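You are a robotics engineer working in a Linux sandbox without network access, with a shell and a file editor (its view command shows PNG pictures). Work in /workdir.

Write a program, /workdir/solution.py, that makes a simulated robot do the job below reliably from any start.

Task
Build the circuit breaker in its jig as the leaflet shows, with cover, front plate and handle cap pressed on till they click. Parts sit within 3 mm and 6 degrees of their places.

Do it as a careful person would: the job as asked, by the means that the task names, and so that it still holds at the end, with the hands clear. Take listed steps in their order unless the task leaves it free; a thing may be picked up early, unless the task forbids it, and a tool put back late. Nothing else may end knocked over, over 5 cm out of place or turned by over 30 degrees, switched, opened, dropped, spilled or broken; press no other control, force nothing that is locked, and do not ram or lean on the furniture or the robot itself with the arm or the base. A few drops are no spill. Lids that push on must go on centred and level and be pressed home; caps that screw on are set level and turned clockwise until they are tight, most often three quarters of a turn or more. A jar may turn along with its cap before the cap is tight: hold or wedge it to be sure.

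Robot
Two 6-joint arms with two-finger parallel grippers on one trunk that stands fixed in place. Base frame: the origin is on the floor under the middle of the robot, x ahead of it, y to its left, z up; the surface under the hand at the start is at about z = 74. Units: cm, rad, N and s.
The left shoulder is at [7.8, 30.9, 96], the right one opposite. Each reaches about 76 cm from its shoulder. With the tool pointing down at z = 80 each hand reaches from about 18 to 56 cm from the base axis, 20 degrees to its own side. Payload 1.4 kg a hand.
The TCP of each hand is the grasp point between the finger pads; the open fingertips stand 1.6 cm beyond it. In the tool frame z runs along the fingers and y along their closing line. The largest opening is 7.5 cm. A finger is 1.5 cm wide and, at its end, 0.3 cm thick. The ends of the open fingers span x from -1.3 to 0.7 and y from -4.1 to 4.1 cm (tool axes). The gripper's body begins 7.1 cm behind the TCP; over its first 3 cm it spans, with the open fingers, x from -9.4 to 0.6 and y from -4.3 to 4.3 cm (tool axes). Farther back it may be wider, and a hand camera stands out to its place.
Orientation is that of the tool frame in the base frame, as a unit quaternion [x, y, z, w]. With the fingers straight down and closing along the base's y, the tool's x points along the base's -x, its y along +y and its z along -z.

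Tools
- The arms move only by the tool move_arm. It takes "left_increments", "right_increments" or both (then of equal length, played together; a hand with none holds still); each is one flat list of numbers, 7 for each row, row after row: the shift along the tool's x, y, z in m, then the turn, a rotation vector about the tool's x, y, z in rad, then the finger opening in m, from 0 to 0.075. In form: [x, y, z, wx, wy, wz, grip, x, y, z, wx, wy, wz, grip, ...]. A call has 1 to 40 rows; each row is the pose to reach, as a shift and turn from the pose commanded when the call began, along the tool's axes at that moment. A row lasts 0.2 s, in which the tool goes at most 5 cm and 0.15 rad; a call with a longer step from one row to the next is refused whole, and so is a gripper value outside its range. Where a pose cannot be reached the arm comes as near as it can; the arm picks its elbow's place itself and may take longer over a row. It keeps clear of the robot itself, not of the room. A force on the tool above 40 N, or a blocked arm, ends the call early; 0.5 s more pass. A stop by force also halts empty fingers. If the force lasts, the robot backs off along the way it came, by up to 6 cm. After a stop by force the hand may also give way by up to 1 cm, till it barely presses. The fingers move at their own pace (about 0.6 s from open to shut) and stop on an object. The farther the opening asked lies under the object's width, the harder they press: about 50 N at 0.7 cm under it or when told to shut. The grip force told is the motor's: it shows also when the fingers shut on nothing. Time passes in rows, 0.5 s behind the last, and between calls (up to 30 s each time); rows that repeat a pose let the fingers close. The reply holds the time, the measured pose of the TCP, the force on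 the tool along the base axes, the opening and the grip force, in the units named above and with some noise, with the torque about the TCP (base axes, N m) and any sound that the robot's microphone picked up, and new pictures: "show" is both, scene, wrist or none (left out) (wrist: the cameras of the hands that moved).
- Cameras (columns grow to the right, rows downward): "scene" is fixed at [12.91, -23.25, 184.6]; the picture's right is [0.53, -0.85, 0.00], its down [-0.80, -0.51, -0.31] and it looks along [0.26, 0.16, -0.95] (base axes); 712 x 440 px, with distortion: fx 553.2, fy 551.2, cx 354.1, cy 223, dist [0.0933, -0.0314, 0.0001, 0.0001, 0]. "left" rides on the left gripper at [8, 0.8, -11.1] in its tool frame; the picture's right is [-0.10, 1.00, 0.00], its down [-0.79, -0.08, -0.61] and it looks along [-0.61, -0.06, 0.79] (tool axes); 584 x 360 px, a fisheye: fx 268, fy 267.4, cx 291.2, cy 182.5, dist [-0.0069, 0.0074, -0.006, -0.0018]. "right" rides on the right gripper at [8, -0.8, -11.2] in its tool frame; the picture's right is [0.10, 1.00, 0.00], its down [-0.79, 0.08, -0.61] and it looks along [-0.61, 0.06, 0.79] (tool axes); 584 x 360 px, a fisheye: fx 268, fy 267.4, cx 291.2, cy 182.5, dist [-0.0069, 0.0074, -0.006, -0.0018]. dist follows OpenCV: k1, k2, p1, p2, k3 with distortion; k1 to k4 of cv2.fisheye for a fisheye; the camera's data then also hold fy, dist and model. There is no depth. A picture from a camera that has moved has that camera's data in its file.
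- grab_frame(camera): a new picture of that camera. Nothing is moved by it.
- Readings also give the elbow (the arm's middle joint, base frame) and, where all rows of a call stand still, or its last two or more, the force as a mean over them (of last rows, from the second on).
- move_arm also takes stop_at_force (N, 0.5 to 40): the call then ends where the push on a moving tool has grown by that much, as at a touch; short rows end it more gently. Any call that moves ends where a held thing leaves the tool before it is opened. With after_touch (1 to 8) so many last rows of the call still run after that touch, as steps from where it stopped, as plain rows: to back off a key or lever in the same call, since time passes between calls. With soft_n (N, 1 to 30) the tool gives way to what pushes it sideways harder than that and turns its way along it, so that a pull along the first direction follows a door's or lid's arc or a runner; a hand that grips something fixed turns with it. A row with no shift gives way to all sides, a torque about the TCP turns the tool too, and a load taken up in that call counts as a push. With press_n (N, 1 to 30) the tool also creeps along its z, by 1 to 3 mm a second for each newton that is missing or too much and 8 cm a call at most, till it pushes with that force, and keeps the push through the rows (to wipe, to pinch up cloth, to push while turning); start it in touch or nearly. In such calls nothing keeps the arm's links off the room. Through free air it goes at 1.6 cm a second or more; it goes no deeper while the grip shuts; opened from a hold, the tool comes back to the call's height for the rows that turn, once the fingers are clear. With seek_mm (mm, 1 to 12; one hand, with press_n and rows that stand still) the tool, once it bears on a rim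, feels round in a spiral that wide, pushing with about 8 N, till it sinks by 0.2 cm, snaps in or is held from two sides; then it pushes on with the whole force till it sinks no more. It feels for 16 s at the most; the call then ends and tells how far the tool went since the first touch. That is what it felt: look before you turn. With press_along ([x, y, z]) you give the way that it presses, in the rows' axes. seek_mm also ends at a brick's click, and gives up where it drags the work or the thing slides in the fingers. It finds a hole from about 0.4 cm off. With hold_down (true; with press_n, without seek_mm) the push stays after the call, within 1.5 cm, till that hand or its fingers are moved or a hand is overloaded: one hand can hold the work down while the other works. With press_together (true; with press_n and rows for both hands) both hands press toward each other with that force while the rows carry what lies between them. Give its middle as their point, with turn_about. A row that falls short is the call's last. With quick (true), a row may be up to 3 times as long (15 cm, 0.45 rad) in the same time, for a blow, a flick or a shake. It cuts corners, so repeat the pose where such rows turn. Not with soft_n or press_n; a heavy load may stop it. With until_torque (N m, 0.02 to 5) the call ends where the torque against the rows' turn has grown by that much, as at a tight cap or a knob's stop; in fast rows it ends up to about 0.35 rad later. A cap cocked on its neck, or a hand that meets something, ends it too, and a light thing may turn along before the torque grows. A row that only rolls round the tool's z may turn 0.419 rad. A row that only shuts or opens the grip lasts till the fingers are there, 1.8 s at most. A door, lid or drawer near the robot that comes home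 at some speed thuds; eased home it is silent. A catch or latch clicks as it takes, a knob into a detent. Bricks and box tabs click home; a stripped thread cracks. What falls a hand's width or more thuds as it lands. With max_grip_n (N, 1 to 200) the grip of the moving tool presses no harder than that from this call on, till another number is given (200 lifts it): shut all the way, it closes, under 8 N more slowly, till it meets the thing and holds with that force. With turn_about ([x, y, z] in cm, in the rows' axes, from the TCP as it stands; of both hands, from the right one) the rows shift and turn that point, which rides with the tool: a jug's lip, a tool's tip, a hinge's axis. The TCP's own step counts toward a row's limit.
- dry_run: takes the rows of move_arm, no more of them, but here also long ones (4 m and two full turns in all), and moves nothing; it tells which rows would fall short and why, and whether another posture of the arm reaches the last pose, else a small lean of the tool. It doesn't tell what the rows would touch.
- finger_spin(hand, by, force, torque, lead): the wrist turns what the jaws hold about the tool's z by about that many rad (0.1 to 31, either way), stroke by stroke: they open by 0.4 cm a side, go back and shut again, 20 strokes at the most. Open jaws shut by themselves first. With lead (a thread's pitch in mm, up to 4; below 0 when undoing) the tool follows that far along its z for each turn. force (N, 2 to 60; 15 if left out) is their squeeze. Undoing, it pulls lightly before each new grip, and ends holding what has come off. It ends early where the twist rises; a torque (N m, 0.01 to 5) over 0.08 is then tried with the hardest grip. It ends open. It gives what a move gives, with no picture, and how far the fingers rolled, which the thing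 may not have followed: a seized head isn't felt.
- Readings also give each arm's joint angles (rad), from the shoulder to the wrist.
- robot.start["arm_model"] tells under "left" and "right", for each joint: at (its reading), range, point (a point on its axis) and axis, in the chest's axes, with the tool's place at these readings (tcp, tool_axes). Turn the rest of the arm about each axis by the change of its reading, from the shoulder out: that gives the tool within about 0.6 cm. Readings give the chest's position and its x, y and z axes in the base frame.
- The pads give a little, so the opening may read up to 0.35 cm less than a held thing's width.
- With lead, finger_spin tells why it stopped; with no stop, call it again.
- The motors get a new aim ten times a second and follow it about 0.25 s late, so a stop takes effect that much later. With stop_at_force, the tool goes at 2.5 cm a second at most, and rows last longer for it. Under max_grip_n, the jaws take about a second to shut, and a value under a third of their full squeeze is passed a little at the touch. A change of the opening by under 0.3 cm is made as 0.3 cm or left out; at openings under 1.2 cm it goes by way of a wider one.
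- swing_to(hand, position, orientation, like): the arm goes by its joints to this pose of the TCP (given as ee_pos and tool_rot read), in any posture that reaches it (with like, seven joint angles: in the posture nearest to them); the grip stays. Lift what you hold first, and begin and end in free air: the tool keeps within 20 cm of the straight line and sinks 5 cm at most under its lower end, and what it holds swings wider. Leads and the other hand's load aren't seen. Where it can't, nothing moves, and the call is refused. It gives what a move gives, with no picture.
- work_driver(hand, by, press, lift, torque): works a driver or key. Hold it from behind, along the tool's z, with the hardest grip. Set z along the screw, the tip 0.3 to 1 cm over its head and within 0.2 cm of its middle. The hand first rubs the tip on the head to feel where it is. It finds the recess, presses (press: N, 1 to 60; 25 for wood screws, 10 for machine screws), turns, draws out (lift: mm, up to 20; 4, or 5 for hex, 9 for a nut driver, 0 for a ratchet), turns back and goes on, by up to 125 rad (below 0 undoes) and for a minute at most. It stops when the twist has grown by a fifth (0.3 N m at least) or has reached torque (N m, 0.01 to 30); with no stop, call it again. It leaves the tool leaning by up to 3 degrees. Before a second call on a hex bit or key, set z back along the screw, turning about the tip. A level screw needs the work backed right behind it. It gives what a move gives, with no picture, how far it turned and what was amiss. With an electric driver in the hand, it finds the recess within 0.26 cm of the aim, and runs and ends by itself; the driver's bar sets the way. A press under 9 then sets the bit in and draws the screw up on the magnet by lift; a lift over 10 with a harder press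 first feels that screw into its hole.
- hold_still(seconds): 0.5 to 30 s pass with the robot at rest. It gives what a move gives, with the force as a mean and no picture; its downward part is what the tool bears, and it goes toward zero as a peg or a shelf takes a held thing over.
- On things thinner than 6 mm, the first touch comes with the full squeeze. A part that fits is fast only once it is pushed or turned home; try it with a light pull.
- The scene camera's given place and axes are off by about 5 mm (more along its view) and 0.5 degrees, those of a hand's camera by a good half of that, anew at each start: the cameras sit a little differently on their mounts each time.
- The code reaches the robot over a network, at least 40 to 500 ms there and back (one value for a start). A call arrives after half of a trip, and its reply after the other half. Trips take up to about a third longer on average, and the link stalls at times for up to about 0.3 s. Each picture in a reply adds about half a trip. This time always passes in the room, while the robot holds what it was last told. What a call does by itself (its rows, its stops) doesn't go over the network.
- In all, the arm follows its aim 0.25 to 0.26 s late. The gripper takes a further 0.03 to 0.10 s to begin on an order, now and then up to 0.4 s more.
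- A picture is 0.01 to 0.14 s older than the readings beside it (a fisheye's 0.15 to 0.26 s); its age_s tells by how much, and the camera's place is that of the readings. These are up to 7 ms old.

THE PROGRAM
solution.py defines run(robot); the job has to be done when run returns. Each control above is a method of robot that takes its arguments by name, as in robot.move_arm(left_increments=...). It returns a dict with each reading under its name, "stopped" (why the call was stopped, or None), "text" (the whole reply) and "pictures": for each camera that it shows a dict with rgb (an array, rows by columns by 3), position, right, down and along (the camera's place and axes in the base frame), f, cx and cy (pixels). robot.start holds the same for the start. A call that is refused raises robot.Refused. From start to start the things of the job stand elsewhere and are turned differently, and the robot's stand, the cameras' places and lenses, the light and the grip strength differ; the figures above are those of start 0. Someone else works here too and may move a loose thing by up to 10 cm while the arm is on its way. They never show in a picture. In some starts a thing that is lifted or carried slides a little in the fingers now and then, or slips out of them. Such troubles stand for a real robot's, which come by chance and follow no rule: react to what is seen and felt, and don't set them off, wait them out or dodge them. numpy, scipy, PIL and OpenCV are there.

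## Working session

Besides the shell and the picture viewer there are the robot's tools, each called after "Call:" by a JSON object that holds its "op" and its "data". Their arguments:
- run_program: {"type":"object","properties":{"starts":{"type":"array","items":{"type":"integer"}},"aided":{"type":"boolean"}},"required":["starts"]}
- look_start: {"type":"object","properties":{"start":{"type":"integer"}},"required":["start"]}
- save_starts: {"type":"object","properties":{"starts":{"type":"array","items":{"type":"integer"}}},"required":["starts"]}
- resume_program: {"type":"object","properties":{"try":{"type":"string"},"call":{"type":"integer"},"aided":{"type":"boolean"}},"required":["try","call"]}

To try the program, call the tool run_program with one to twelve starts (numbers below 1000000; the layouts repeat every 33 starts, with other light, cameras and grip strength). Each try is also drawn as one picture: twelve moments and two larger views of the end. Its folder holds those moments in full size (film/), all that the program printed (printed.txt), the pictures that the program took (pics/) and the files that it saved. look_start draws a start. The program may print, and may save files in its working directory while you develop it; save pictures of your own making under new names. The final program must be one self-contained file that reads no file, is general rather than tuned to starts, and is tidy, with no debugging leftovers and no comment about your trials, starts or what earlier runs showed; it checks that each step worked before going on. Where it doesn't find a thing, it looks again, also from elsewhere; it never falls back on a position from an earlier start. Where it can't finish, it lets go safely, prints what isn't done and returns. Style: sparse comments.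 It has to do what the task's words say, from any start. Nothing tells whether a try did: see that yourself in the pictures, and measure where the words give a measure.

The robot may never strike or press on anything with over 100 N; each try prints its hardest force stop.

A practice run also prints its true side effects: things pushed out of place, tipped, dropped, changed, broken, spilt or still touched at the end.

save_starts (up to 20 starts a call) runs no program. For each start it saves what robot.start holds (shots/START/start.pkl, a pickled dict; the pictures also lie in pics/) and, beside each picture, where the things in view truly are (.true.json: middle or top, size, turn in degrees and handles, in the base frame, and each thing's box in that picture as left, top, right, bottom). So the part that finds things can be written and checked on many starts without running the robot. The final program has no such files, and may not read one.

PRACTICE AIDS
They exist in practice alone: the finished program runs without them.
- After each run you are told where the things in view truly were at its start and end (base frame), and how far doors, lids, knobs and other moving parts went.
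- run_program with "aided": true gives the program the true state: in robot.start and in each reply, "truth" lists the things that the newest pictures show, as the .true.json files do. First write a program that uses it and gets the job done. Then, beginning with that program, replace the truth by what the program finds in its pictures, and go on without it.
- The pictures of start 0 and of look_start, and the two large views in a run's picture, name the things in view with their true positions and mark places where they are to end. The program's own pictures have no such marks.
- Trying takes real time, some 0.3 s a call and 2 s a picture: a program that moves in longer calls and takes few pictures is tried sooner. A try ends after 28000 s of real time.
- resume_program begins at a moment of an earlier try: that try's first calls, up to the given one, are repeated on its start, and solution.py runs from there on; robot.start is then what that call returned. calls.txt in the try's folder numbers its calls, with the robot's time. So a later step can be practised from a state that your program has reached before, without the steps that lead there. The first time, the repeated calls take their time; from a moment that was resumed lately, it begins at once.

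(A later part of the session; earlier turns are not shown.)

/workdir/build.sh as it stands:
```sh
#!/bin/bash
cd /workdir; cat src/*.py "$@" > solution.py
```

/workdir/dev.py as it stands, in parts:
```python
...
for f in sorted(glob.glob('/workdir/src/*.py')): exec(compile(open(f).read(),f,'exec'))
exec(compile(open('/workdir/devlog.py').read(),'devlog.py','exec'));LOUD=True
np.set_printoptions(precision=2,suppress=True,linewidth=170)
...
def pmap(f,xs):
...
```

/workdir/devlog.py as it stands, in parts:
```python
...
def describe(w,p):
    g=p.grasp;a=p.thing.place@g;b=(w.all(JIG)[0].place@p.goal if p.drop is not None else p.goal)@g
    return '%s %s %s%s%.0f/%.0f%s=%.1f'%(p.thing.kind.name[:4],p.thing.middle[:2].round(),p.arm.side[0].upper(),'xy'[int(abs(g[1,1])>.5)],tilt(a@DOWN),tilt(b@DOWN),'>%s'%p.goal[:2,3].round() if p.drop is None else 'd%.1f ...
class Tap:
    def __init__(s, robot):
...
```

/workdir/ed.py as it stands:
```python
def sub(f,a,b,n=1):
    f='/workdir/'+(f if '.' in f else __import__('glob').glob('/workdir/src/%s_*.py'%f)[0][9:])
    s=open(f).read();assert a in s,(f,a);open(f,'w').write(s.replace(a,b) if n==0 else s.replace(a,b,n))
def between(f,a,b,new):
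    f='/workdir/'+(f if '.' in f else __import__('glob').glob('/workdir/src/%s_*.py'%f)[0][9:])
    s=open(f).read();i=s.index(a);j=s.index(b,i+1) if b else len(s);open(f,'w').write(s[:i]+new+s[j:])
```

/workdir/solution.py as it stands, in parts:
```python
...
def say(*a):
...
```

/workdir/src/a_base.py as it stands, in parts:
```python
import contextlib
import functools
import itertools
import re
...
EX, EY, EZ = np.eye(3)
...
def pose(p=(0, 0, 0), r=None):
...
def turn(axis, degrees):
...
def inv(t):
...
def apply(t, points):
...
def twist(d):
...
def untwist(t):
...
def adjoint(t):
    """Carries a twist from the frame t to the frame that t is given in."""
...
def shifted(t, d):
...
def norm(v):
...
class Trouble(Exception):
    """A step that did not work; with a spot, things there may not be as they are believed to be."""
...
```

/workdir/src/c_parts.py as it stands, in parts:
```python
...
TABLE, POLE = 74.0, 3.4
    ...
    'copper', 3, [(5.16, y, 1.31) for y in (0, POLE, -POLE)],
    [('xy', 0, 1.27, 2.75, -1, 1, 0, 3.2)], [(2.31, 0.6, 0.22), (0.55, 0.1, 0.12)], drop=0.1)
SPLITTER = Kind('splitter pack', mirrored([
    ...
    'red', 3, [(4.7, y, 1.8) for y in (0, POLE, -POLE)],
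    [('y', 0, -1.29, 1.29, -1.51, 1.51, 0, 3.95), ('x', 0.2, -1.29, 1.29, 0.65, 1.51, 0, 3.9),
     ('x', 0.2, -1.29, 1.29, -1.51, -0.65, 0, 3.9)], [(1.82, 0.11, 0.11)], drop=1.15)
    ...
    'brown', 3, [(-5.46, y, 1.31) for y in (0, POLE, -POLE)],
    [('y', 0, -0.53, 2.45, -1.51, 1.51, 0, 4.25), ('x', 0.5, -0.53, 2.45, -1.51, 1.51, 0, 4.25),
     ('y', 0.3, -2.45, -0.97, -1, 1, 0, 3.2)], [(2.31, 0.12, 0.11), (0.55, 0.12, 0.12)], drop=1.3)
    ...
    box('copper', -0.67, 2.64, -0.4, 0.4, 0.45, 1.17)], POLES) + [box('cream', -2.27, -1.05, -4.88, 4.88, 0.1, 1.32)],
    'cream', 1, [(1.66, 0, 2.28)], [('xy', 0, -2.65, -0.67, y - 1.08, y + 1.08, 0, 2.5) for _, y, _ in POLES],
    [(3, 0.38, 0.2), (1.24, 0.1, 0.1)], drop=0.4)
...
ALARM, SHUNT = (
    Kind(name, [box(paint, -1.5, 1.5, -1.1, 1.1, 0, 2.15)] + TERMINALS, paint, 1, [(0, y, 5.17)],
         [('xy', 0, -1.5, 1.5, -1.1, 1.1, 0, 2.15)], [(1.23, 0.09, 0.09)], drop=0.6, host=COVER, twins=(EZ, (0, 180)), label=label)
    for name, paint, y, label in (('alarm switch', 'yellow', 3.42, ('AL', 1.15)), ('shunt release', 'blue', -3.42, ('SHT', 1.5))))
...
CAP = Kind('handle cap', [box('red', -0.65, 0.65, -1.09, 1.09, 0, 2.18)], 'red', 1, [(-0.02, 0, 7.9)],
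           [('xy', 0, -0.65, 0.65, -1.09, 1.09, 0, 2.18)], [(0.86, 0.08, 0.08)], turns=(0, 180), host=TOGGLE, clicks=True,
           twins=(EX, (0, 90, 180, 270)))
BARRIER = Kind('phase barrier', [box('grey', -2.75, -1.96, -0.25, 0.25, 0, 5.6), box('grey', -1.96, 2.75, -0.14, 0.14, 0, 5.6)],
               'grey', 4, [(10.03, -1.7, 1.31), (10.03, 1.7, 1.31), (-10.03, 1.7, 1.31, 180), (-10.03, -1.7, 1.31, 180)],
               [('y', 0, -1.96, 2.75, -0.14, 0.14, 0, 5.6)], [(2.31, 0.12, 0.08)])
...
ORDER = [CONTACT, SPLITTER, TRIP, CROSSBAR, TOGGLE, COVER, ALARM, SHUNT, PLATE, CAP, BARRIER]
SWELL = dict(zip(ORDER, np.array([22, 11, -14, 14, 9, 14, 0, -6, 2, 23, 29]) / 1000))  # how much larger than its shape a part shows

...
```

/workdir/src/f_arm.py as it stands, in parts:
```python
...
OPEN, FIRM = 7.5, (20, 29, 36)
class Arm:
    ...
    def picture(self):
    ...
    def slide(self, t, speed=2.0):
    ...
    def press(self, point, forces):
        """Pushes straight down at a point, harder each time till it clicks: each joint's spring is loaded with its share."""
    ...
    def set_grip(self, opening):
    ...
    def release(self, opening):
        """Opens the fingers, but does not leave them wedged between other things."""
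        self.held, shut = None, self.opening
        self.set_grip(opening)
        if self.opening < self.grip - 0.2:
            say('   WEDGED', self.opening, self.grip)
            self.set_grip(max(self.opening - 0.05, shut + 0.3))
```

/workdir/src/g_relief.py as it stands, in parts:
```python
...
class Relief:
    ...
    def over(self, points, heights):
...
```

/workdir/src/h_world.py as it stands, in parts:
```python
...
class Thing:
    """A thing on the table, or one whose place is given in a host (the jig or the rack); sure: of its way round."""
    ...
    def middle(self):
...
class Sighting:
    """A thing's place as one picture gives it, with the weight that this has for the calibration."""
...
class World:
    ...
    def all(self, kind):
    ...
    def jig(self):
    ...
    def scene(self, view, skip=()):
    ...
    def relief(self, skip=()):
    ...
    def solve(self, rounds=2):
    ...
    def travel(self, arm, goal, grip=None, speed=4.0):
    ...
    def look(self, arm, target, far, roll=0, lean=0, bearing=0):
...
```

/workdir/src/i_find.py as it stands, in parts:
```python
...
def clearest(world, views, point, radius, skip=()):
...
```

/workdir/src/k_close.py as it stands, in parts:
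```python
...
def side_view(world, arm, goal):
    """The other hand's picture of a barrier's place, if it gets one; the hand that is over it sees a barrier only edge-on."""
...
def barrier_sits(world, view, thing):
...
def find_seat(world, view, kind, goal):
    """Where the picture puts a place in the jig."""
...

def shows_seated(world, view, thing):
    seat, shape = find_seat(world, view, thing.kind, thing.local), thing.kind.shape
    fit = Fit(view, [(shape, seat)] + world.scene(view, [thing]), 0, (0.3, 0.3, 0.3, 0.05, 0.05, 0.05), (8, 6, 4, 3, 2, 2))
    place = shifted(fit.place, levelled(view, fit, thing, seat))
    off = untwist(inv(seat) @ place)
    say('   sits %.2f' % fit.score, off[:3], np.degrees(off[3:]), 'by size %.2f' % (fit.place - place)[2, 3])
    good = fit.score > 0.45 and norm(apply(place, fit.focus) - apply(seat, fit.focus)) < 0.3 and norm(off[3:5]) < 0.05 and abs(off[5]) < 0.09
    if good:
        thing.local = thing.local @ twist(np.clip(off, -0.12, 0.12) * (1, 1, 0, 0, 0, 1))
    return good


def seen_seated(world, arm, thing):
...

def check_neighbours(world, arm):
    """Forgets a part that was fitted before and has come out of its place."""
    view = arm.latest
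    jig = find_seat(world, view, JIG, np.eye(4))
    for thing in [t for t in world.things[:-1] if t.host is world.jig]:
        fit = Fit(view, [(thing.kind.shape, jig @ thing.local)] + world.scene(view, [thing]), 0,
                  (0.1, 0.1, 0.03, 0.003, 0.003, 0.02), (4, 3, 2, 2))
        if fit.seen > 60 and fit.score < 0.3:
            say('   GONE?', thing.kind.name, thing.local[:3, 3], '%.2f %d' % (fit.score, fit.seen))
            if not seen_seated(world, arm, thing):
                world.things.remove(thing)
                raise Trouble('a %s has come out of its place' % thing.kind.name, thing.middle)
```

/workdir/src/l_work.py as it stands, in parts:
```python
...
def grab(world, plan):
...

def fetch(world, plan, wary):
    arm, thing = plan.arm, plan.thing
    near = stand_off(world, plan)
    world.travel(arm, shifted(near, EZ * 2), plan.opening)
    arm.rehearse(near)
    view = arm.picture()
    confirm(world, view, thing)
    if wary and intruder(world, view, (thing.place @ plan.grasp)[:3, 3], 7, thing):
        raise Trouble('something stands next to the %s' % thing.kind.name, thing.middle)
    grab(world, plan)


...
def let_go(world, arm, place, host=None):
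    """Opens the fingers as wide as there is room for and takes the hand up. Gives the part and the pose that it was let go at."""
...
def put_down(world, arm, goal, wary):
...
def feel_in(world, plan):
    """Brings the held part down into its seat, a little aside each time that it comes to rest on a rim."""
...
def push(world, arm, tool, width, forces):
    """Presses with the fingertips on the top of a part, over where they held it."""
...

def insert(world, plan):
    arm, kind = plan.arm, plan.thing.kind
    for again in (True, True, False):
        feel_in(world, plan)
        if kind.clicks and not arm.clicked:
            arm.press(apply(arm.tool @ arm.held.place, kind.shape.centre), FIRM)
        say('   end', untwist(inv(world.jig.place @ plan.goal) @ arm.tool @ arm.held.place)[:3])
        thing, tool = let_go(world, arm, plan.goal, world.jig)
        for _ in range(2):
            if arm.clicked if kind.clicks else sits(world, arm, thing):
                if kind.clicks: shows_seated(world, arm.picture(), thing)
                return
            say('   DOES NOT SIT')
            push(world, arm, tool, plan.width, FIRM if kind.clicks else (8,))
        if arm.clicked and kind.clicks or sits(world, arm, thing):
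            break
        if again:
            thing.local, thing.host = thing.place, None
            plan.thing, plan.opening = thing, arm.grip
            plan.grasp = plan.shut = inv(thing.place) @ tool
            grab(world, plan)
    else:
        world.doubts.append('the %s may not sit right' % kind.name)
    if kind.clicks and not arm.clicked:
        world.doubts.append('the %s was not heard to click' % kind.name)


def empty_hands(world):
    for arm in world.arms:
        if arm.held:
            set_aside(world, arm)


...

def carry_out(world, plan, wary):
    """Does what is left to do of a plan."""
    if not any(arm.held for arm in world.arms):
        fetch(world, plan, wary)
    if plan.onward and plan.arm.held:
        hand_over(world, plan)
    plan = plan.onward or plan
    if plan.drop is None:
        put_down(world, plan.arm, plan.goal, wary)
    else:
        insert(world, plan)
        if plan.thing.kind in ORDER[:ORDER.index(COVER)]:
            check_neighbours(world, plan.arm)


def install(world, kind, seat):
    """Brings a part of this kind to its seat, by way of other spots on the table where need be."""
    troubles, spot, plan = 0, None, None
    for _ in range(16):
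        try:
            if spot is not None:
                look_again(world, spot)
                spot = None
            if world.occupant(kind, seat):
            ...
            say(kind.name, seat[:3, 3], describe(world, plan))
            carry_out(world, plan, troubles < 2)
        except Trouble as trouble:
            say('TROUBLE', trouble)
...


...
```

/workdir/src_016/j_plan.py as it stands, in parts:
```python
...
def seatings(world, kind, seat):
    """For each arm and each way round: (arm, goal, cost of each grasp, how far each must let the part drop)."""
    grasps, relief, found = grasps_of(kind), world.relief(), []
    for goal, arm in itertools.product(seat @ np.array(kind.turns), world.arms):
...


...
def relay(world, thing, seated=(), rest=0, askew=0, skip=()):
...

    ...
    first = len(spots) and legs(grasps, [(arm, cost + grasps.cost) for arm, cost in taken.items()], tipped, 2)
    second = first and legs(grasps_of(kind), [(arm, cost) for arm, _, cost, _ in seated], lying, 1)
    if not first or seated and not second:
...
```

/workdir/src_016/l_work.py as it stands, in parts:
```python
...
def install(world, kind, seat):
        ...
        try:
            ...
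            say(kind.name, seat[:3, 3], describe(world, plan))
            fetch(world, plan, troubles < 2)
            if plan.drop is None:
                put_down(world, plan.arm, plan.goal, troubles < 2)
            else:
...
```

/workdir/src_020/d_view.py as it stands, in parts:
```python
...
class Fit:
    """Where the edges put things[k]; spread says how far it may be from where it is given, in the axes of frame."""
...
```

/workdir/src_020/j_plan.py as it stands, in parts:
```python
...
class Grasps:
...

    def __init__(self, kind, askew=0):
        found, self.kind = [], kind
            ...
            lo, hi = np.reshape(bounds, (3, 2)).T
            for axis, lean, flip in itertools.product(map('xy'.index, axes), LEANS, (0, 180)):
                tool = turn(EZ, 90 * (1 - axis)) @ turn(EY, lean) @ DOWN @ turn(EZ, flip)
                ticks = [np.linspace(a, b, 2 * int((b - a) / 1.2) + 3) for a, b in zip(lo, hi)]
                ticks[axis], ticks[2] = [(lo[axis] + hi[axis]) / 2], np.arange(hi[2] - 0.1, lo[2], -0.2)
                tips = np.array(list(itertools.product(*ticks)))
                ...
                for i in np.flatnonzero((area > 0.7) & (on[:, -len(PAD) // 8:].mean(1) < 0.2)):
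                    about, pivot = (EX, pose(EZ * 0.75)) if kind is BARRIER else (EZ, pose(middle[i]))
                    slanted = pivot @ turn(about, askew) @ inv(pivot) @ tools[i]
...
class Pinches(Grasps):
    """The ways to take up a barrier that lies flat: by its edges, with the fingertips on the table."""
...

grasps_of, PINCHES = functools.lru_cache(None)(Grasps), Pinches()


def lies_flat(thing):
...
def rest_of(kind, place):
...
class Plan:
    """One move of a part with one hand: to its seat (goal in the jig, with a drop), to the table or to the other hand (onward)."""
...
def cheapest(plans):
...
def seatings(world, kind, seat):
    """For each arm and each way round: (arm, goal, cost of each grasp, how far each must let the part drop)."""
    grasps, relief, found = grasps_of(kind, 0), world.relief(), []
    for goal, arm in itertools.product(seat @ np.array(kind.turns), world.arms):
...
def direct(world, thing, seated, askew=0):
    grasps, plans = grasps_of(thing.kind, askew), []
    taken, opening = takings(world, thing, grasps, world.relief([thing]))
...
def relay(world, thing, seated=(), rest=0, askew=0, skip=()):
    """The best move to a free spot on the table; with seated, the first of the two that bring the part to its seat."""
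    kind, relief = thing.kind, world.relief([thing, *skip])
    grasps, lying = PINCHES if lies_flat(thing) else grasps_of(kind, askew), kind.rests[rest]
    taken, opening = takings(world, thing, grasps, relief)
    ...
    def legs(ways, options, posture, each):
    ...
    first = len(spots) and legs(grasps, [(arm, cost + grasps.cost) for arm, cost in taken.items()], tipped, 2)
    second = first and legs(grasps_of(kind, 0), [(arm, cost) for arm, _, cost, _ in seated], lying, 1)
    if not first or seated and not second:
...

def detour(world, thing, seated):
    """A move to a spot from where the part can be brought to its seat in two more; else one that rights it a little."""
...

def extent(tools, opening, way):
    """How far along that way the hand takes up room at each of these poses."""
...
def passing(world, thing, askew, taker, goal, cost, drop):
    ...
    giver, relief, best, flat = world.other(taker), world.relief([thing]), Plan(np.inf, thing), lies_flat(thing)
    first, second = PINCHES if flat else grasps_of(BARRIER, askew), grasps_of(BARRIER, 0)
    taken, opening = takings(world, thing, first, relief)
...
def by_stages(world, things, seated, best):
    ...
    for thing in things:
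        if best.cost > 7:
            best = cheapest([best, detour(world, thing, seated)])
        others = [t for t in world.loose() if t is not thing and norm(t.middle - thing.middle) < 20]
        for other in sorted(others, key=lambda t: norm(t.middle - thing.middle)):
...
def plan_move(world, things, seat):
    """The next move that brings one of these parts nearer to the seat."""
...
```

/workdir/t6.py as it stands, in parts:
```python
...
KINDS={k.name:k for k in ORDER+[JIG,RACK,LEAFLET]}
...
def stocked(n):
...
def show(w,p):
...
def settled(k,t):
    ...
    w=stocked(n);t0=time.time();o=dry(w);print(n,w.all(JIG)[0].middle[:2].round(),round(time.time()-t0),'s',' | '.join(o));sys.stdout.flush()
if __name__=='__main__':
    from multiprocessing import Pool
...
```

View /workdir/v/a.png

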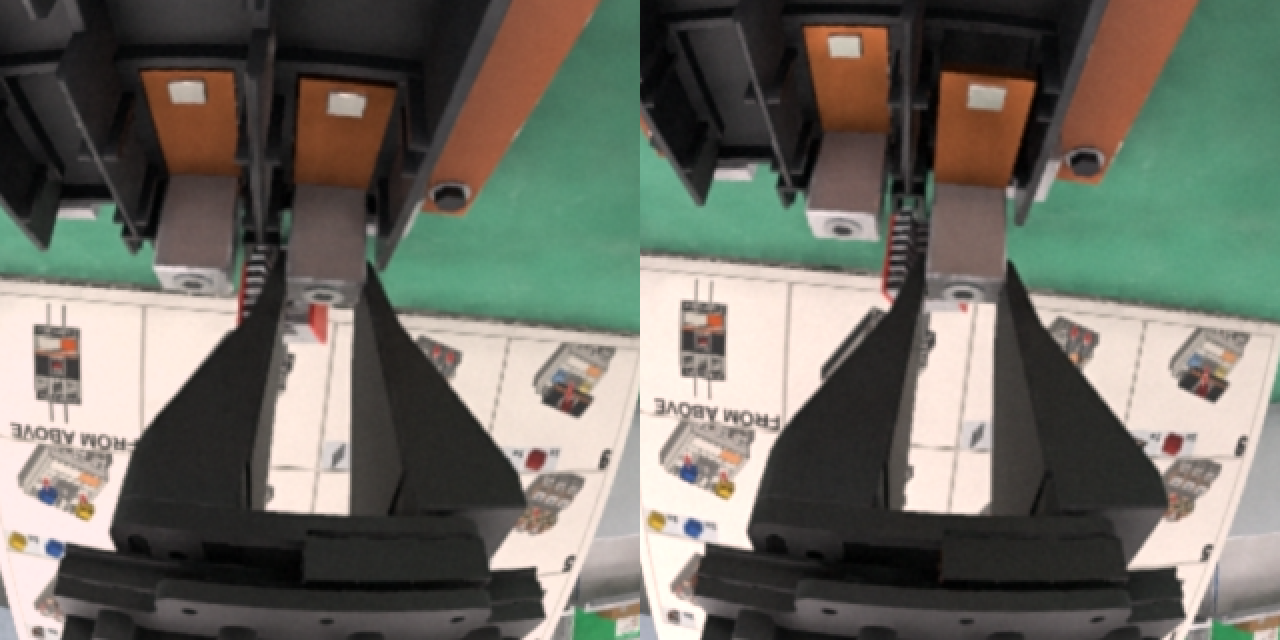

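```bash
cd /workdir && python3 - <<'E'
from ed import *
sub('f',"""        if self.opening < self.grip - 0.2:
            say('   WEDGED', self.opening, self.grip)
            self.set_grip(max(self.opening - 0.05, shut + 0.3))""","""        if self.opening < self.grip - 0.2: say('   WEDGED', self.opening, self.grip)
        if shut + 0.65 < self.opening < self.grip - 0.2:
            self.set_grip(self.opening - 0.3)""")
sub('c',"2, 23, 29]","2, 23, 10]")
between('k','def shows_seated','def check_neighbours','''def shows_seated(world, views, thing):
    """Whether these pictures, taken together, show a part in its seat. No more of them are taken than are needed."""
    shape, weight, pull, to_middle = thing.kind.shape, 0, 0, adjoint(pose(-thing.kind.shape.centre))
    play = np.diag([0.1, 0.1, 0.06, 0.012, 0.012, 0.03]) ** 2
    for view in views:
        seat = find_seat(world, view, thing.kind, thing.local)
        fit = Fit(view, [(shape, seat)] + world.scene(view, [thing]), 0, (0.3, 0.3, 0.3, 0.05, 0.05, 0.05), (8, 6, 4, 3, 2, 2))
        say('   sits %.2f' % fit.score)
        if fit.score > 0.45:
            sighting = Sighting(view, thing, fit)
            sure = np.linalg.inv(to_middle @ np.linalg.inv(sighting.white.T @ sighting.white) @ to_middle.T + play / 2)
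            weight, pull = weight + sure, pull + sure @ to_middle @ (untwist(inv(seat) @ view.place @ inv(sighting.back)) + sighting.pull)
            off = np.linalg.solve(weight, pull)
            misfit = off @ np.linalg.solve(np.linalg.inv(weight) + play / 2, off)
            say('   off', off[:3], np.degrees(off[3:]), 'misfit %.1f' % misfit)
            if misfit < 12:
                thing.local = thing.local @ twist(np.clip(off, -0.12, 0.12) * (1, 1, 0, 0, 0, 1))
                return True
    return False


def views_round(world, arm, thing):
    for bearing in (0, 70, -70):
        views = world.look(arm, thing.middle, 20, 0, 20, bearing)
        yield from clearest(world, views, thing.middle + EZ * thing.kind.shape.centre[2], 1, [thing])


def sits(world, arm, thing):
    """Whether a part that was let go sits in its place, as seen from over it or else from farther off; if not, the hand comes back."""
    back, opening, side = arm.tool, arm.grip, thing.kind is BARRIER and side_view(world, arm, thing.local)
    if side and barrier_sits(world, side, thing):
        return True
    if shows_seated(world, itertools.chain([] if side else [arm.picture()], views_round(world, arm, thing)), thing):
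        return True
    world.travel(arm, shifted(back, EZ * 2), opening)
    arm.slide(back)
    return False


''')
sub('k',"            if not seen_seated(world, arm, thing):","            if not shows_seated(world, views_round(world, arm, thing), thing):")
between('l','def insert','def empty_hands','''def take_back(world, plan, thing, tool):
    """Takes hold again of a part that was let go at that pose. Gives whether that worked."""
    again, seat = copy.copy(plan), thing.local
    thing.local, thing.host = thing.place, None
    again.thing, again.opening = thing, plan.arm.grip
    again.grasp = again.shut = inv(thing.place) @ tool
    try:
        grab(world, again)
    except Trouble:
        thing.local, thing.host = seat, world.jig
    return plan.arm.held is not None


def insert(world, plan, fussy):
    arm, kind = plan.arm, plan.thing.kind
    feel_in(world, plan)
    if kind.clicks and not arm.clicked:
        arm.press(apply(arm.tool @ arm.held.place, kind.shape.centre), FIRM)
    say('   end', untwist(inv(world.jig.place @ plan.goal) @ arm.tool @ arm.held.place)[:3])
    thing, tool = let_go(world, arm, plan.goal, world.jig)
    for _ in range(2):
        if arm.clicked if kind.clicks else sits(world, arm, thing):
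            if kind.clicks: shows_seated(world, [arm.picture()], thing)
            return
        say('   DOES NOT SIT')
        push(world, arm, tool, plan.width, FIRM if kind.clicks else (8,))
    if not (arm.clicked and kind.clicks or sits(world, arm, thing)):
        if fussy and take_back(world, plan, thing, tool):
            raise Trouble('the %s does not sit right' % kind.name)
        world.doubts.append('the %s may not sit right' % kind.name)
    elif kind.clicks and not arm.clicked:
        world.doubts.append('the %s was not heard to click' % kind.name)


''')
sub('a','import contextlib\n','import contextlib\nimport copy\n')
sub('l',"def carry_out(world, plan, wary):","def carry_out(world, plan, troubles):")
sub('l',"fetch(world, plan, wary)\n    if plan.onward","fetch(world, plan, troubles < 2)\n    if plan.onward")
sub('l',"put_down(world, plan.arm, plan.goal, wary)","put_down(world, plan.arm, plan.goal, troubles < 2)")
sub('l',"        insert(world, plan)\n        if plan","        insert(world, plan, troubles < 5)\n        if plan")
sub('l',"carry_out(world, plan, troubles < 2)\n        except","carry_out(world, plan, troubles)\n        except")
E
./py <<'E'
for k in ORDER: print(k.name,[(r[2,:3].round(2).tolist(),round(apply(r,k.balance)[2],2)) for r in k.rests])
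E
```

```text
fixed contact [([0.0, 0.0, 1.0], np.float64(1.27)), ([0.58, 0.0, -0.82], np.float64(1.63)), ([0.0, 1.0, -0.0], np.float64(1.01)), ([0.0, -1.0, -0.0], np.float64(1.01)), ([-1.0, 0.0, 0.0], np.float64(1.4))]
splitter pack [([0.0, 0.0, 1.0], np.float64(2.03)), ([1.0, 0.0, 0.0], np.float64(1.52)), ([0.0, 1.0, 0.0], np.float64(1.51)), ([-0.0, 0.0, -1.0], np.float64(1.92)), ([0.0, -1.0, 0.0], np.float64(1.51)), ([-1.0, 0.0, 0.0], np.float64(1.06))]
trip unit [([0.0, 0.0, 1.0], np.float64(1.99)), ([1.0, 0.0, -0.01], np.float64(2.87)), ([0.48, 0.0, -0.88], np.float64(2.43)), ([-0.04, 0.0, -1.0], np.float64(2.26)), ([0.0, 1.0, 0.0], np.float64(1.51)), ([0.0, -1.0, 0.0], np.float64(1.51)), ([-1.0, 0.0, 0.0], np.float64(2.04))]
contact crossbar [([0.0, 0.0, 1.0], np.float64(1.05)), ([1.0, 0.0, 0.0], np.float64(1.28)), ([-0.0, 0.0, -1.0], np.float64(1.46))]
toggle mechanism [([0.0, 0.0, 1.0], np.float64(3.37)), ([1.0, 0.0, 0.0], np.float64(2.15)), ([0.8, 0.0, -0.59], np.float64(2.42)), ([0.0, 1.0, 0.0], np.float64(1.48)), ([-0.0, 0.0, -1.0], np.float64(4.08)), ([0.0, -1.0, 0.0], np.float64(1.48)), ([-0.87, 0.0, -0.49], np.float64(2.44)), ([-1.0, 0.0, 0.0], np.float64(2.13))]
cover [([0.0, 0.0, 1.0], np.float64(2.32)), ([-0.0, 0.0, -1.0], np.float64(2.81))]
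alarm switch [([0.0, 0.0, 1.0], np.float64(1.08)), ([1.0, 0.0, 0.0], np.float64(1.5)), ([0.0, 1.0, 0.0], np.float64(1.1)), ([-0.0, 0.0, -1.0], np.float64(1.1)), ([0.0, -1.0, 0.0], np.float64(1.1)), ([-1.0, 0.0, 0.0], np.float64(1.5))]
shunt release [([0.0, 0.0, 1.0], np.float64(1.08)), ([1.0, 0.0, 0.0], np.float64(1.5)), ([0.0, 1.0, 0.0], np.float64(1.1)), ([-0.0, 0.0, -1.0], np.float64(1.1)), ([0.0, -1.0, 0.0], np.float64(1.1)), ([-1.0, 0.0, 0.0], np.float64(1.5))]
front plate [([0.0, 0.0, 1.0], np.float64(0.96)), ([-0.0, 0.0, -1.0], np.float64(0.42))]
handle cap [([0.0, 0.0, 1.0], np.float64(1.09)), ([1.0, 0.0, 0.0], np.float64(0.65)), ([0.0, 1.0, 0.0], np.float64(1.09)), ([-0.0, 0.0, -1.0], np.float64(1.09)), ([0.0, -1.0, 0.0], np.float64(1.09)), ([-1.0, 0.0, 0.0], np.float64(0.65))]
phase barrier [([0.0, 0.0, 1.0], np.float64(2.8)), ([1.0, 0.0, 0.0], np.float64(2.51)), ([-0.0, 0.0, -1.0], np.float64(2.8)), ([-0.02, 1.0, 0.0], np.float64(0.21)), ([-0.02, -1.0, 0.0], np.float64(0.21)), ([-1.0, 0.0, 0.0], np.float64(2.99))]
```

```bash
cd /workdir && grep -h -B0 "slipped" runs/01[6-9]_start*/say.txt runs/020_start*/say.txt | cut -d' ' -f3- | sort | uniq -c; cat > t31.py <<'E'
from t6 import *
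import dev;dev.LOUD=False
def case(n,kind,rest,rng):
    w=stocked(n);jig=w.jig
    for k in ORDER[:ORDER.index(kind)]:
        for t,seat in zip(w.all(k),k.seats): t.local,t.host=seat,jig
    mine=w.all(kind)
    if not mine: return None
    j=rng.integers(len(mine));thing=mine.pop(j);seat=kind.seats[0]
    for t in mine: w.things.remove(t)
    p=thing.middle*(1,1,0)+EZ*TABLE;lying=kind.rests[rest];relief=w.relief([thing])
    for _ in range(50):
        place=shifted(turn(EZ,rng.uniform(0,360)),p+rng.normal(0,2.5,3)*(1,1,0))@pose(-apply(lying,kind.shape.centre)*(1,1,0))@lying
        if relief.over(apply(place,kind.shape.marks)*(1,1,0)+EZ*TABLE,relief.fine)>=0: break
    thing.local,thing.host=place,None;o=['%s'%thing.middle[:2].round()]
    for _ in range(7):
        loose=[t for t in w.all(kind) if t.host is not jig]
        try: p=plan_move(w,loose,seat)
        except Trouble as e: o.append('FAIL');break
        o.append(show(w,p));w.things.remove(p.thing)
        if p.drop is None and not p.onward: w.things.append(Thing(p.thing.kind,settled(p.thing.kind,p.goal)));o[-1]+='r%d'%rest_of(p.thing.kind,p.goal)
        else: break
    else: o.append('LOOP')
    return o
def one(a):
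    name,rest=a;kind=KINDS[name];rng=np.random.default_rng(rest+7*ORDER.index(kind));t0=time.time()
    R=[o for n in (2,7,15,20,26,9) for o in [case(n,kind,rest,rng)] if o]
    bad=[o for o in R if o[-1] in('FAIL','LOOP')]
    print(name[:7],rest,kind.rests[rest][2,:3].round(1),'bad %d/%d'%(len(bad),len(R)),'moves',[len(o)-1 for o in R],'%ds'%(time.time()-t0),' | '.join(' '.join(o) for o in bad)[:200],flush=True)
if __name__=='__main__':
    names=[k.name for k in ORDER if len(sys.argv)<2 or k.name[:4] in sys.argv[1:]]
    pmap(one,[(n,r) for n in names for r in range(len(KINDS[n].rests)) if KINDS[n].rests[r][2,2]<0.9 or n=='phase barrier' and r])
E
timeout 570 python3 t31.py > t31.txt 2>&1; cat t31.txt
```

```text
      8 --
      3 the fixed contact slipped out of the fingers
      1 the phase barrier slipped out of the fingers
      2 the splitter pack slipped out of the fingers
      3 the trip unit slipped out of the fingers
fixed c 2 [ 0.  1. -0.] bad 0/6 moves [4, 2, 2, 3, 3, 2] 33s 
fixed c 3 [ 0. -1. -0.] bad 0/6 moves [2, 2, 3, 3, 3, 3] 31s 
fixed c 4 [-1.  0.  0.] bad 0/6 moves [2, 2, 3, 3, 2, 3] 29s 
splitte 1 [1. 0. 0.] bad 0/6 moves [3, 2, 2, 2, 3, 2] 23s 
splitte 2 [0. 1. 0.] bad 2/6 moves [3, 1, 1, 2, 3, 2] 24s [67. 14.] FAIL | [67.  7.] FAIL
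fixed c 1 [ 0.6  0.  -0.8] bad 6/6 moves [8, 8, 8, 8, 8, 8] 177s [60. 32.] Ly15/15>fi=21.6r1 Ly5/5>fi=21.4r1 Ly5/5>fi=21.4r1 Ly5/5>fi=21.4r1 Ly5/5>fi=21.4r1 Ly5/5>fi=21.4r1 Ly5/5>fi=21.4r1 LOOP | [55. 14.] Ly25/25>fi=21.8r1 Ly5/5>fi=21.5r1 Ly5/5>fi=21.5r1 Ly5/5>fi=
splitte 4 [ 0. -1.  0.] bad 2/6 moves [1, 2, 1, 2, 3, 3] 27s [61.  8.] FAIL | [63.  9.] FAIL
splitte 5 [-1.  0.  0.] bad 0/6 moves [3, 2, 2, 2, 3, 3] 27s 
splitte 3 [-0.  0. -1.] bad 0/6 moves [3, 3, 3, 3, 3, 3] 98s 
trip un 1 [ 1.  0. -0.] bad 0/6 moves [2, 2, 2, 3, 2, 3] 25s 
trip un 2 [ 0.5  0.  -0.9] bad 0/6 moves [3, 3, 3, 3, 3, 3] 70s 
trip un 3 [-0.  0. -1.] bad 0/6 moves [3, 3, 3, 3, 3, 3] 56s 
trip un 4 [0. 1. 0.] bad 1/6 moves [2, 2, 3, 1, 2, 2] 25s [ 55. -47.] FAIL
trip un 5 [ 0. -1.  0.] bad 1/6 moves [1, 4, 2, 4, 2, 2] 33s [68.  7.] FAIL
trip un 6 [-1.  0.  0.] bad 0/6 moves [2, 3, 2, 4, 2, 3] 41s 
contact 1 [1. 0. 0.] bad 1/6 moves [3, 3, 1, 2, 2, 2] 35s [25.  4.] FAIL
toggle  1 [1. 0. 0.] bad 0/6 moves [2, 2, 2, 2, 2, 2] 13s 
toggle  2 [ 0.8  0.  -0.6] bad 1/6 moves [1, 3, 3, 3, 3, 3] 33s [62. 16.] FAIL
toggle  3 [0. 1. 0.] bad 0/6 moves [2, 2, 2, 2, 2, 2] 11s 
contact 2 [-0.  0. -1.] bad 6/6 moves [8, 8, 1, 8, 8, 8] 84s [39.  3.] Rx0/0>co=22.2r2 Rx0/0>co=22.1r2 Rx0/0>co=22.2r2 Rx0/0>co=22.1r2 Rx0/0>co=22.3r2 Rx0/0>co=22.3r2 Rx0/0>co=22.4r2 LOOP | [25. -3.] Rx10/10>co=22.6r2 Rx0/0>co=22.0r2 Lx0/0>co=22.0r2 Lx0/0>co=22
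toggle  5 [ 0. -1.  0.] bad 0/6 moves [2, 2, 3, 2, 3, 2] 25s 
toggle  6 [-0.9  0.  -0.5] bad 0/6 moves [3, 3, 3, 2, 2, 3] 31s 
toggle  4 [-0.  0. -1.] bad 0/6 moves [4, 3, 3, 3, 3, 3] 97s 
toggle  7 [-1.  0.  0.] bad 0/6 moves [2, 3, 2, 2, 2, 3] 25s 
cover 1 [-0.  0. -1.] bad 6/6 moves [1, 1, 1, 1, 1, 1] 10s [ 40. -28.] FAIL | [ 36. -28.] FAIL | [ 26. -30.] FAIL | [ 41. -23.] FAIL | [ 31. -28.] FAIL | [ 37. -26.] FAIL
multiprocessing/resource_tracker.py:479: UserWarning: resource_tracker: There appear to be 5 leaked semaphore objects to clean up at shutdown: {'/mp-75d59it3', '/mp-xmi7ditk', '/mp-xhwtosyo', '/mp-5fi5943g', '/mp-0lv9y5hn'}
  warnings.warn(
```

```bash
cd /workdir && python3 - <<'E'
from ed import *
sub('j',"    def __init__(self, kind, askew=0):","    def __init__(self, kind, askew, rest):")
sub('j',"map('xy'.index, axes)","map('xyz'.index, axes)")
sub('j',"tool = turn(EZ, 90 * (1 - axis)) @ turn(EY, lean)","tool = turn(EZ, 90 * (axis == 0)) @ turn(EX, 90 * (axis == 2)) @ turn(EY, lean)")
sub('j',"ticks[axis], ticks[2] = [(lo[axis] + hi[axis]) / 2], np.arange(hi[2] - 0.1, lo[2], -0.2)","ticks[2], ticks[axis] = np.arange(hi[2] - 0.1, lo[2], -0.2), [(lo[axis] + hi[axis]) / 2]")
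sub('j',"else (EZ, pose(middle[i]))","else (kind.rests[rest][2, :3], pose(middle[i]))")
sub('j',"grasps_of, PINCHES = functools.lru_cache(None)(Grasps), Pinches()\n","""known_grasps, PINCHES = functools.lru_cache(None)(Grasps), Pinches()


def grasps_of(kind):
    return known_grasps(kind, 0, 0)


def ways_to_take(thing, askew):
    return PINCHES if lies_flat(thing) else known_grasps(thing.kind, askew, rest_of(thing.kind, thing.place) if askew else 0)
""")
sub('j',"grasps_of(kind, 0), world.relief(), []","grasps_of(kind), world.relief(), []")
sub('j',"grasps, plans = grasps_of(thing.kind, askew), []","grasps, plans = grasps_of(thing.kind) if lies_flat(thing) else ways_to_take(thing, askew), []")
sub('j',"grasps, lying = PINCHES if lies_flat(thing) else grasps_of(kind, askew), kind.rests[rest]","grasps, lying = ways_to_take(thing, askew), kind.rests[rest]")
sub('j',"legs(grasps_of(kind, 0),","legs(grasps_of(kind),")
sub('j',"first, second = PINCHES if flat else grasps_of(BARRIER, askew), grasps_of(BARRIER, 0)","first, second = ways_to_take(thing, askew), grasps_of(BARRIER)")
between('j','def detour','def extent','''def detour(world, thing, seated, askew):
    """A move to a spot from where the part can be brought to its seat in two more; else one that rights it a little."""
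    kind, best = thing.kind, Plan(np.inf, thing)
    rests = [k for k in np.argsort([-rest[2, 2] for rest in kind.rests]) if kind.rests[k][2, 2] > thing.place[2, 2] - 0.1]
    for rest in rests:
        for _ in range(6):
            plan = relay(world, thing, rest=rest, askew=askew)
            if np.isinf(plan.cost):
                break
            onward = relay(world, Thing(kind, plan.goal), seated, skip=[thing]).cost
            plan.cost += min(onward, 20 - 3 * kind.rests[rest][2, 2] - norm((plan.goal - thing.place)[2, :3]))
            best = cheapest([best, plan])
            if best.cost < 6:
                return best
    return best


''')
sub('j',"""        if best.cost > 7:
            best = cheapest([best, detour(world, thing, seated)])
""","""        for askew, enough in ((0, 7), (15, 30), (-15, 30), (30, 30), (-30, 30)):
            if best.cost > enough:
                best = cheapest([best, detour(world, thing, seated, askew)])
""")
sub('c',"[('xy', 0, 1.27, 2.75, -1, 1, 0, 3.2)]","[('xyz', 0, 1.27, 2.75, -1, 1, 0, 3.2)]")
sub('c',"[('y', 0, -1.29, 1.29, -1.51, 1.51, 0, 3.95),","[('yz', 0, -1.29, 1.29, -1.51, 1.51, 0, 3.95),")
sub('c',"[('y', 0, -0.53, 2.45, -1.51, 1.51, 0, 4.25),","[('yz', 0, -0.53, 2.45, -1.51, 1.51, 0, 4.25),")
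sub('c',"[('xy', 0, -2.65, -0.67,","[('xyz', 0, -2.65, -0.67,")
sub('c',"[('xy', 0, -1.5, 1.5, -1.1, 1.1, 0, 2.15)]","[('xyz', 0, -1.5, 1.5, -1.1, 1.1, 0, 2.15)]")
sub('c',"[('xy', 0, -0.65, 0.65, -1.09, 1.09, 0, 2.18)]","[('xyz', 0, -0.65, 0.65, -1.09, 1.09, 0, 2.18)]")
sub('t6.py',"'xy'[int(abs(g[1,1])>.5)]","'xyz'[np.abs(g[:3,1]).argmax()]")
sub('devlog.py',"'xy'[int(abs(g[1,1])>.5)]","'xyz'[np.abs(g[:3,1]).argmax()]")
sub('t31.py',"if KINDS[n].rests[r][2,2]<0.9 or n=='phase barrier' and r]","if KINDS[n].rests[r][2,2]<0.9 and (KINDS[n].rests[r][2,2]>-.3 or KINDS[n] in (ALARM,CAP))]")
E
grep -n "grasps_of" src/*.py t*.py | grep -v "^src/j"| head; (timeout 1500 python3 t31.py spli trip cont alar hand phas > t31.txt 2>&1 &) ; sleep 560; cat t31.txt
```

```text
t22.py:2:w=made(55,-5);g=grasps_of(BARRIER,0)
t7.py:7:G=grasps_of(BARRIER);rel=w.relief();arm=w.arms[1]
splitte 1 [1. 0. 0.] bad 0/6 moves [3, 2, 2, 2, 3, 2] 31s 
splitte 2 [0. 1. 0.] bad 0/6 moves [3, 3, 3, 2, 3, 2] 47s 
splitte 4 [ 0. -1.  0.] bad 0/6 moves [3, 2, 3, 2, 3, 3] 45s 
splitte 5 [-1.  0.  0.] bad 0/6 moves [3, 2, 2, 2, 3, 3] 59s 
trip un 1 [ 1.  0. -0.] bad 0/6 moves [2, 2, 2, 3, 2, 3] 34s 
trip un 4 [0. 1. 0.] bad 0/6 moves [2, 2, 3, 3, 2, 2] 27s 
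trip un 5 [ 0. -1.  0.] bad 0/6 moves [3, 3, 2, 3, 2, 2] 44s 
trip un 6 [-1.  0.  0.] bad 0/6 moves [2, 3, 2, 3, 2, 3] 40s 
contact 1 [1. 0. 0.] bad 0/6 moves [3, 3, 3, 2, 2, 2] 58s 
alarm s 1 [1. 0. 0.] bad 0/6 moves [3, 3, 2, 3, 3, 2] 40s 
alarm s 2 [0. 1. 0.] bad 0/6 moves [3, 3, 4, 2, 2, 3] 39s 
alarm s 4 [ 0. -1.  0.] bad 0/6 moves [4, 3, 3, 3, 2, 2] 46s 
alarm s 5 [-1.  0.  0.] bad 0/6 moves [3, 3, 2, 2, 2, 2] 27s 
alarm s 3 [-0.  0. -1.] bad 0/6 moves [3, 4, 4, 3, 4, 3] 130s 
handle  1 [1. 0. 0.] bad 0/6 moves [2, 2, 3, 3, 3, 3] 41s 
handle  2 [0. 1. 0.] bad 0/6 moves [3, 4, 3, 3, 2, 3] 74s 
handle  4 [ 0. -1.  0.] bad 0/6 moves [2, 2, 2, 3, 2, 3] 31s 
handle  5 [-1.  0.  0.] bad 0/6 moves [2, 3, 3, 3, 3, 2] 45s 
handle  3 [-0.  0. -1.] bad 0/6 moves [4, 3, 4, 3, 3, 3] 130s 
phase b 3 [-0.  1.  0.] bad 2/6 moves [1, 1, 1, 1, 2, 1] 7s [56. 24.] FAIL | [41. 23.] FAIL
phase b 1 [1. 0. 0.] bad 6/6 moves [1, 1, 1, 1, 1, 1] 12s [54. 21.] FAIL | [43. 18.] FAIL | [37. 14.] FAIL | [55. 28.] FAIL | [34. 30.] FAIL | [44. 24.] FAIL
phase b 5 [-1.  0.  0.] bad 6/6 moves [1, 1, 1, 1, 1, 1] 12s [48. 21.] FAIL | [44. 27.] FAIL | [34. 13.] FAIL | [38. 24.] FAIL | [39. 19.] FAIL | [34. 29.] FAIL
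```

```bash
cd /workdir && pkill -f t31.py; for f in runs/01[6-9]_start*/say.txt runs/020_start*/say.txt; do awk -v f=$f '/ grip /{n++} /slipped/{s=s" "n":"$4} /moved/{if($NF>0.25)m=m" "n} END{printf "%s lifts %d slips%s slides%s\n", substr(f,6,11), n, s, m}' $f; done 2>/dev/null | cut -c1-130; ./build.sh devlog.py; wc solution.py; timeout 500 python3 t6.py 2 32 | cut -c1-900
```

```text
016_start38 lifts 28 slips 9:splitter slides 18
016_start40 lifts 31 slips slides 18 19 20 21 22 23 24
016_start48 lifts 26 slips slides
016_start59 lifts 24 slips slides 15
017_start13 lifts 1 slips slides
017_start2/ lifts 2 slips slides
017_start5/ lifts 7 slips slides 4
017_start9/ lifts 1 slips slides
018_start13 lifts 5 slips slides
018_start2/ lifts 4 slips slides
018_start5/ lifts 3 slips slides
018_start9/ lifts 5 slips slides
019_start11 lifts 23 slips slides 19
019_start12 lifts 21 slips slides
019_start28 lifts 35 slips slides
019_start4/ lifts 31 slips 29:phase slides
020_start14 lifts 13 slips 4:splitter 13:trip slides
020_start16 lifts 17 slips 3:fixed 7:fixed 17:trip slides 9
020_start18 lifts 22 slips slides
020_start19 lifts 26 slips slides
020_start22 lifts 15 slips 15:trip slides
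020_start3/ lifts 26 slips slides
020_start32 lifts 8 slips 5:fixed slides
020_start6/ lifts 11 slips slides
  2404  15496 123920 solution.py
2 [50. -9.] 67 s fixe Ry35/35d0.1=5.2 Ly0/0>fi=6.9 Ry35/35d0.1=5.2 Lx20/20>fi=6.3 Rx30/30=4.3 | spli Ry30/30d0.0=2.1 Ly0/0>sp=5.3 Rx20/20d0.5=3.7 Ly30/30>sp=4.7 Rx10/10d0.3=2.7 | trip Ry30/30>tr=2.8 Ry0/0=0.7 Rx20/20=3.8 Lx45/45>~tr=7.0 Ry0/0d1.0=2.3 | cont Rx10/10=2.0 | togg Ly20/20>to=3.2 Ry10/10=1.1 | cove Rx0/0=1.4 | alar Ry40/40>~al=6.2 Rx10/10d0.2=2.2 | shun Rx0/0d0.1=1.4 | fron Rx0/0=1.4 | hand Lx0/0>ha=2.4 Rx0/0=0.9 | phas Ly50/50>ph=8.3 Ry30/30=2.2 Ly50/50>ph=8.3 Ry35/35=2.6 Ly20/20=1.2 Ly30/30=2.1
32 [55. -3.] 140 s fixe Rx0/0>fi=9.5 Ry45/45d0.2=8.0 Ly45/45d0.2=9.0 Ly0/0>fi=8.3 Ry40/40d0.2=6.8 | spli Ry40/40=3.5 Ly40/40d1.1=7.0 Ly20/20>sp=7.3 Ry35/35d1.0=5.7 | trip Ry20/20=1.3 Ry30/30d0.7=4.1 Rx45/45>~tr=8.6 Rx10/10=3.1 | cont Lx30/30=5.2 | togg Ly10/10>to=3.9 Ry30/30=2.3 | cove Rx0/0>co=5.1 Ry30/30=3.3 | alar Ry10/10>al=6.2 Lx30/30d0.3=4.4 | shun Ry20/20>sh=5.5 Rx30/30d0.3=3.9 | fron Rx35/35=4.4 | hand Ly45/31>ha=5.4 Ry30/30=2.7 | phas Ly40/40>ph=9.9 Ry45/45=6.0 Ly45/45>ph=12.5 Ry45/45=8.3 Ly20/20=1.3 Ly20/20=7.1
```

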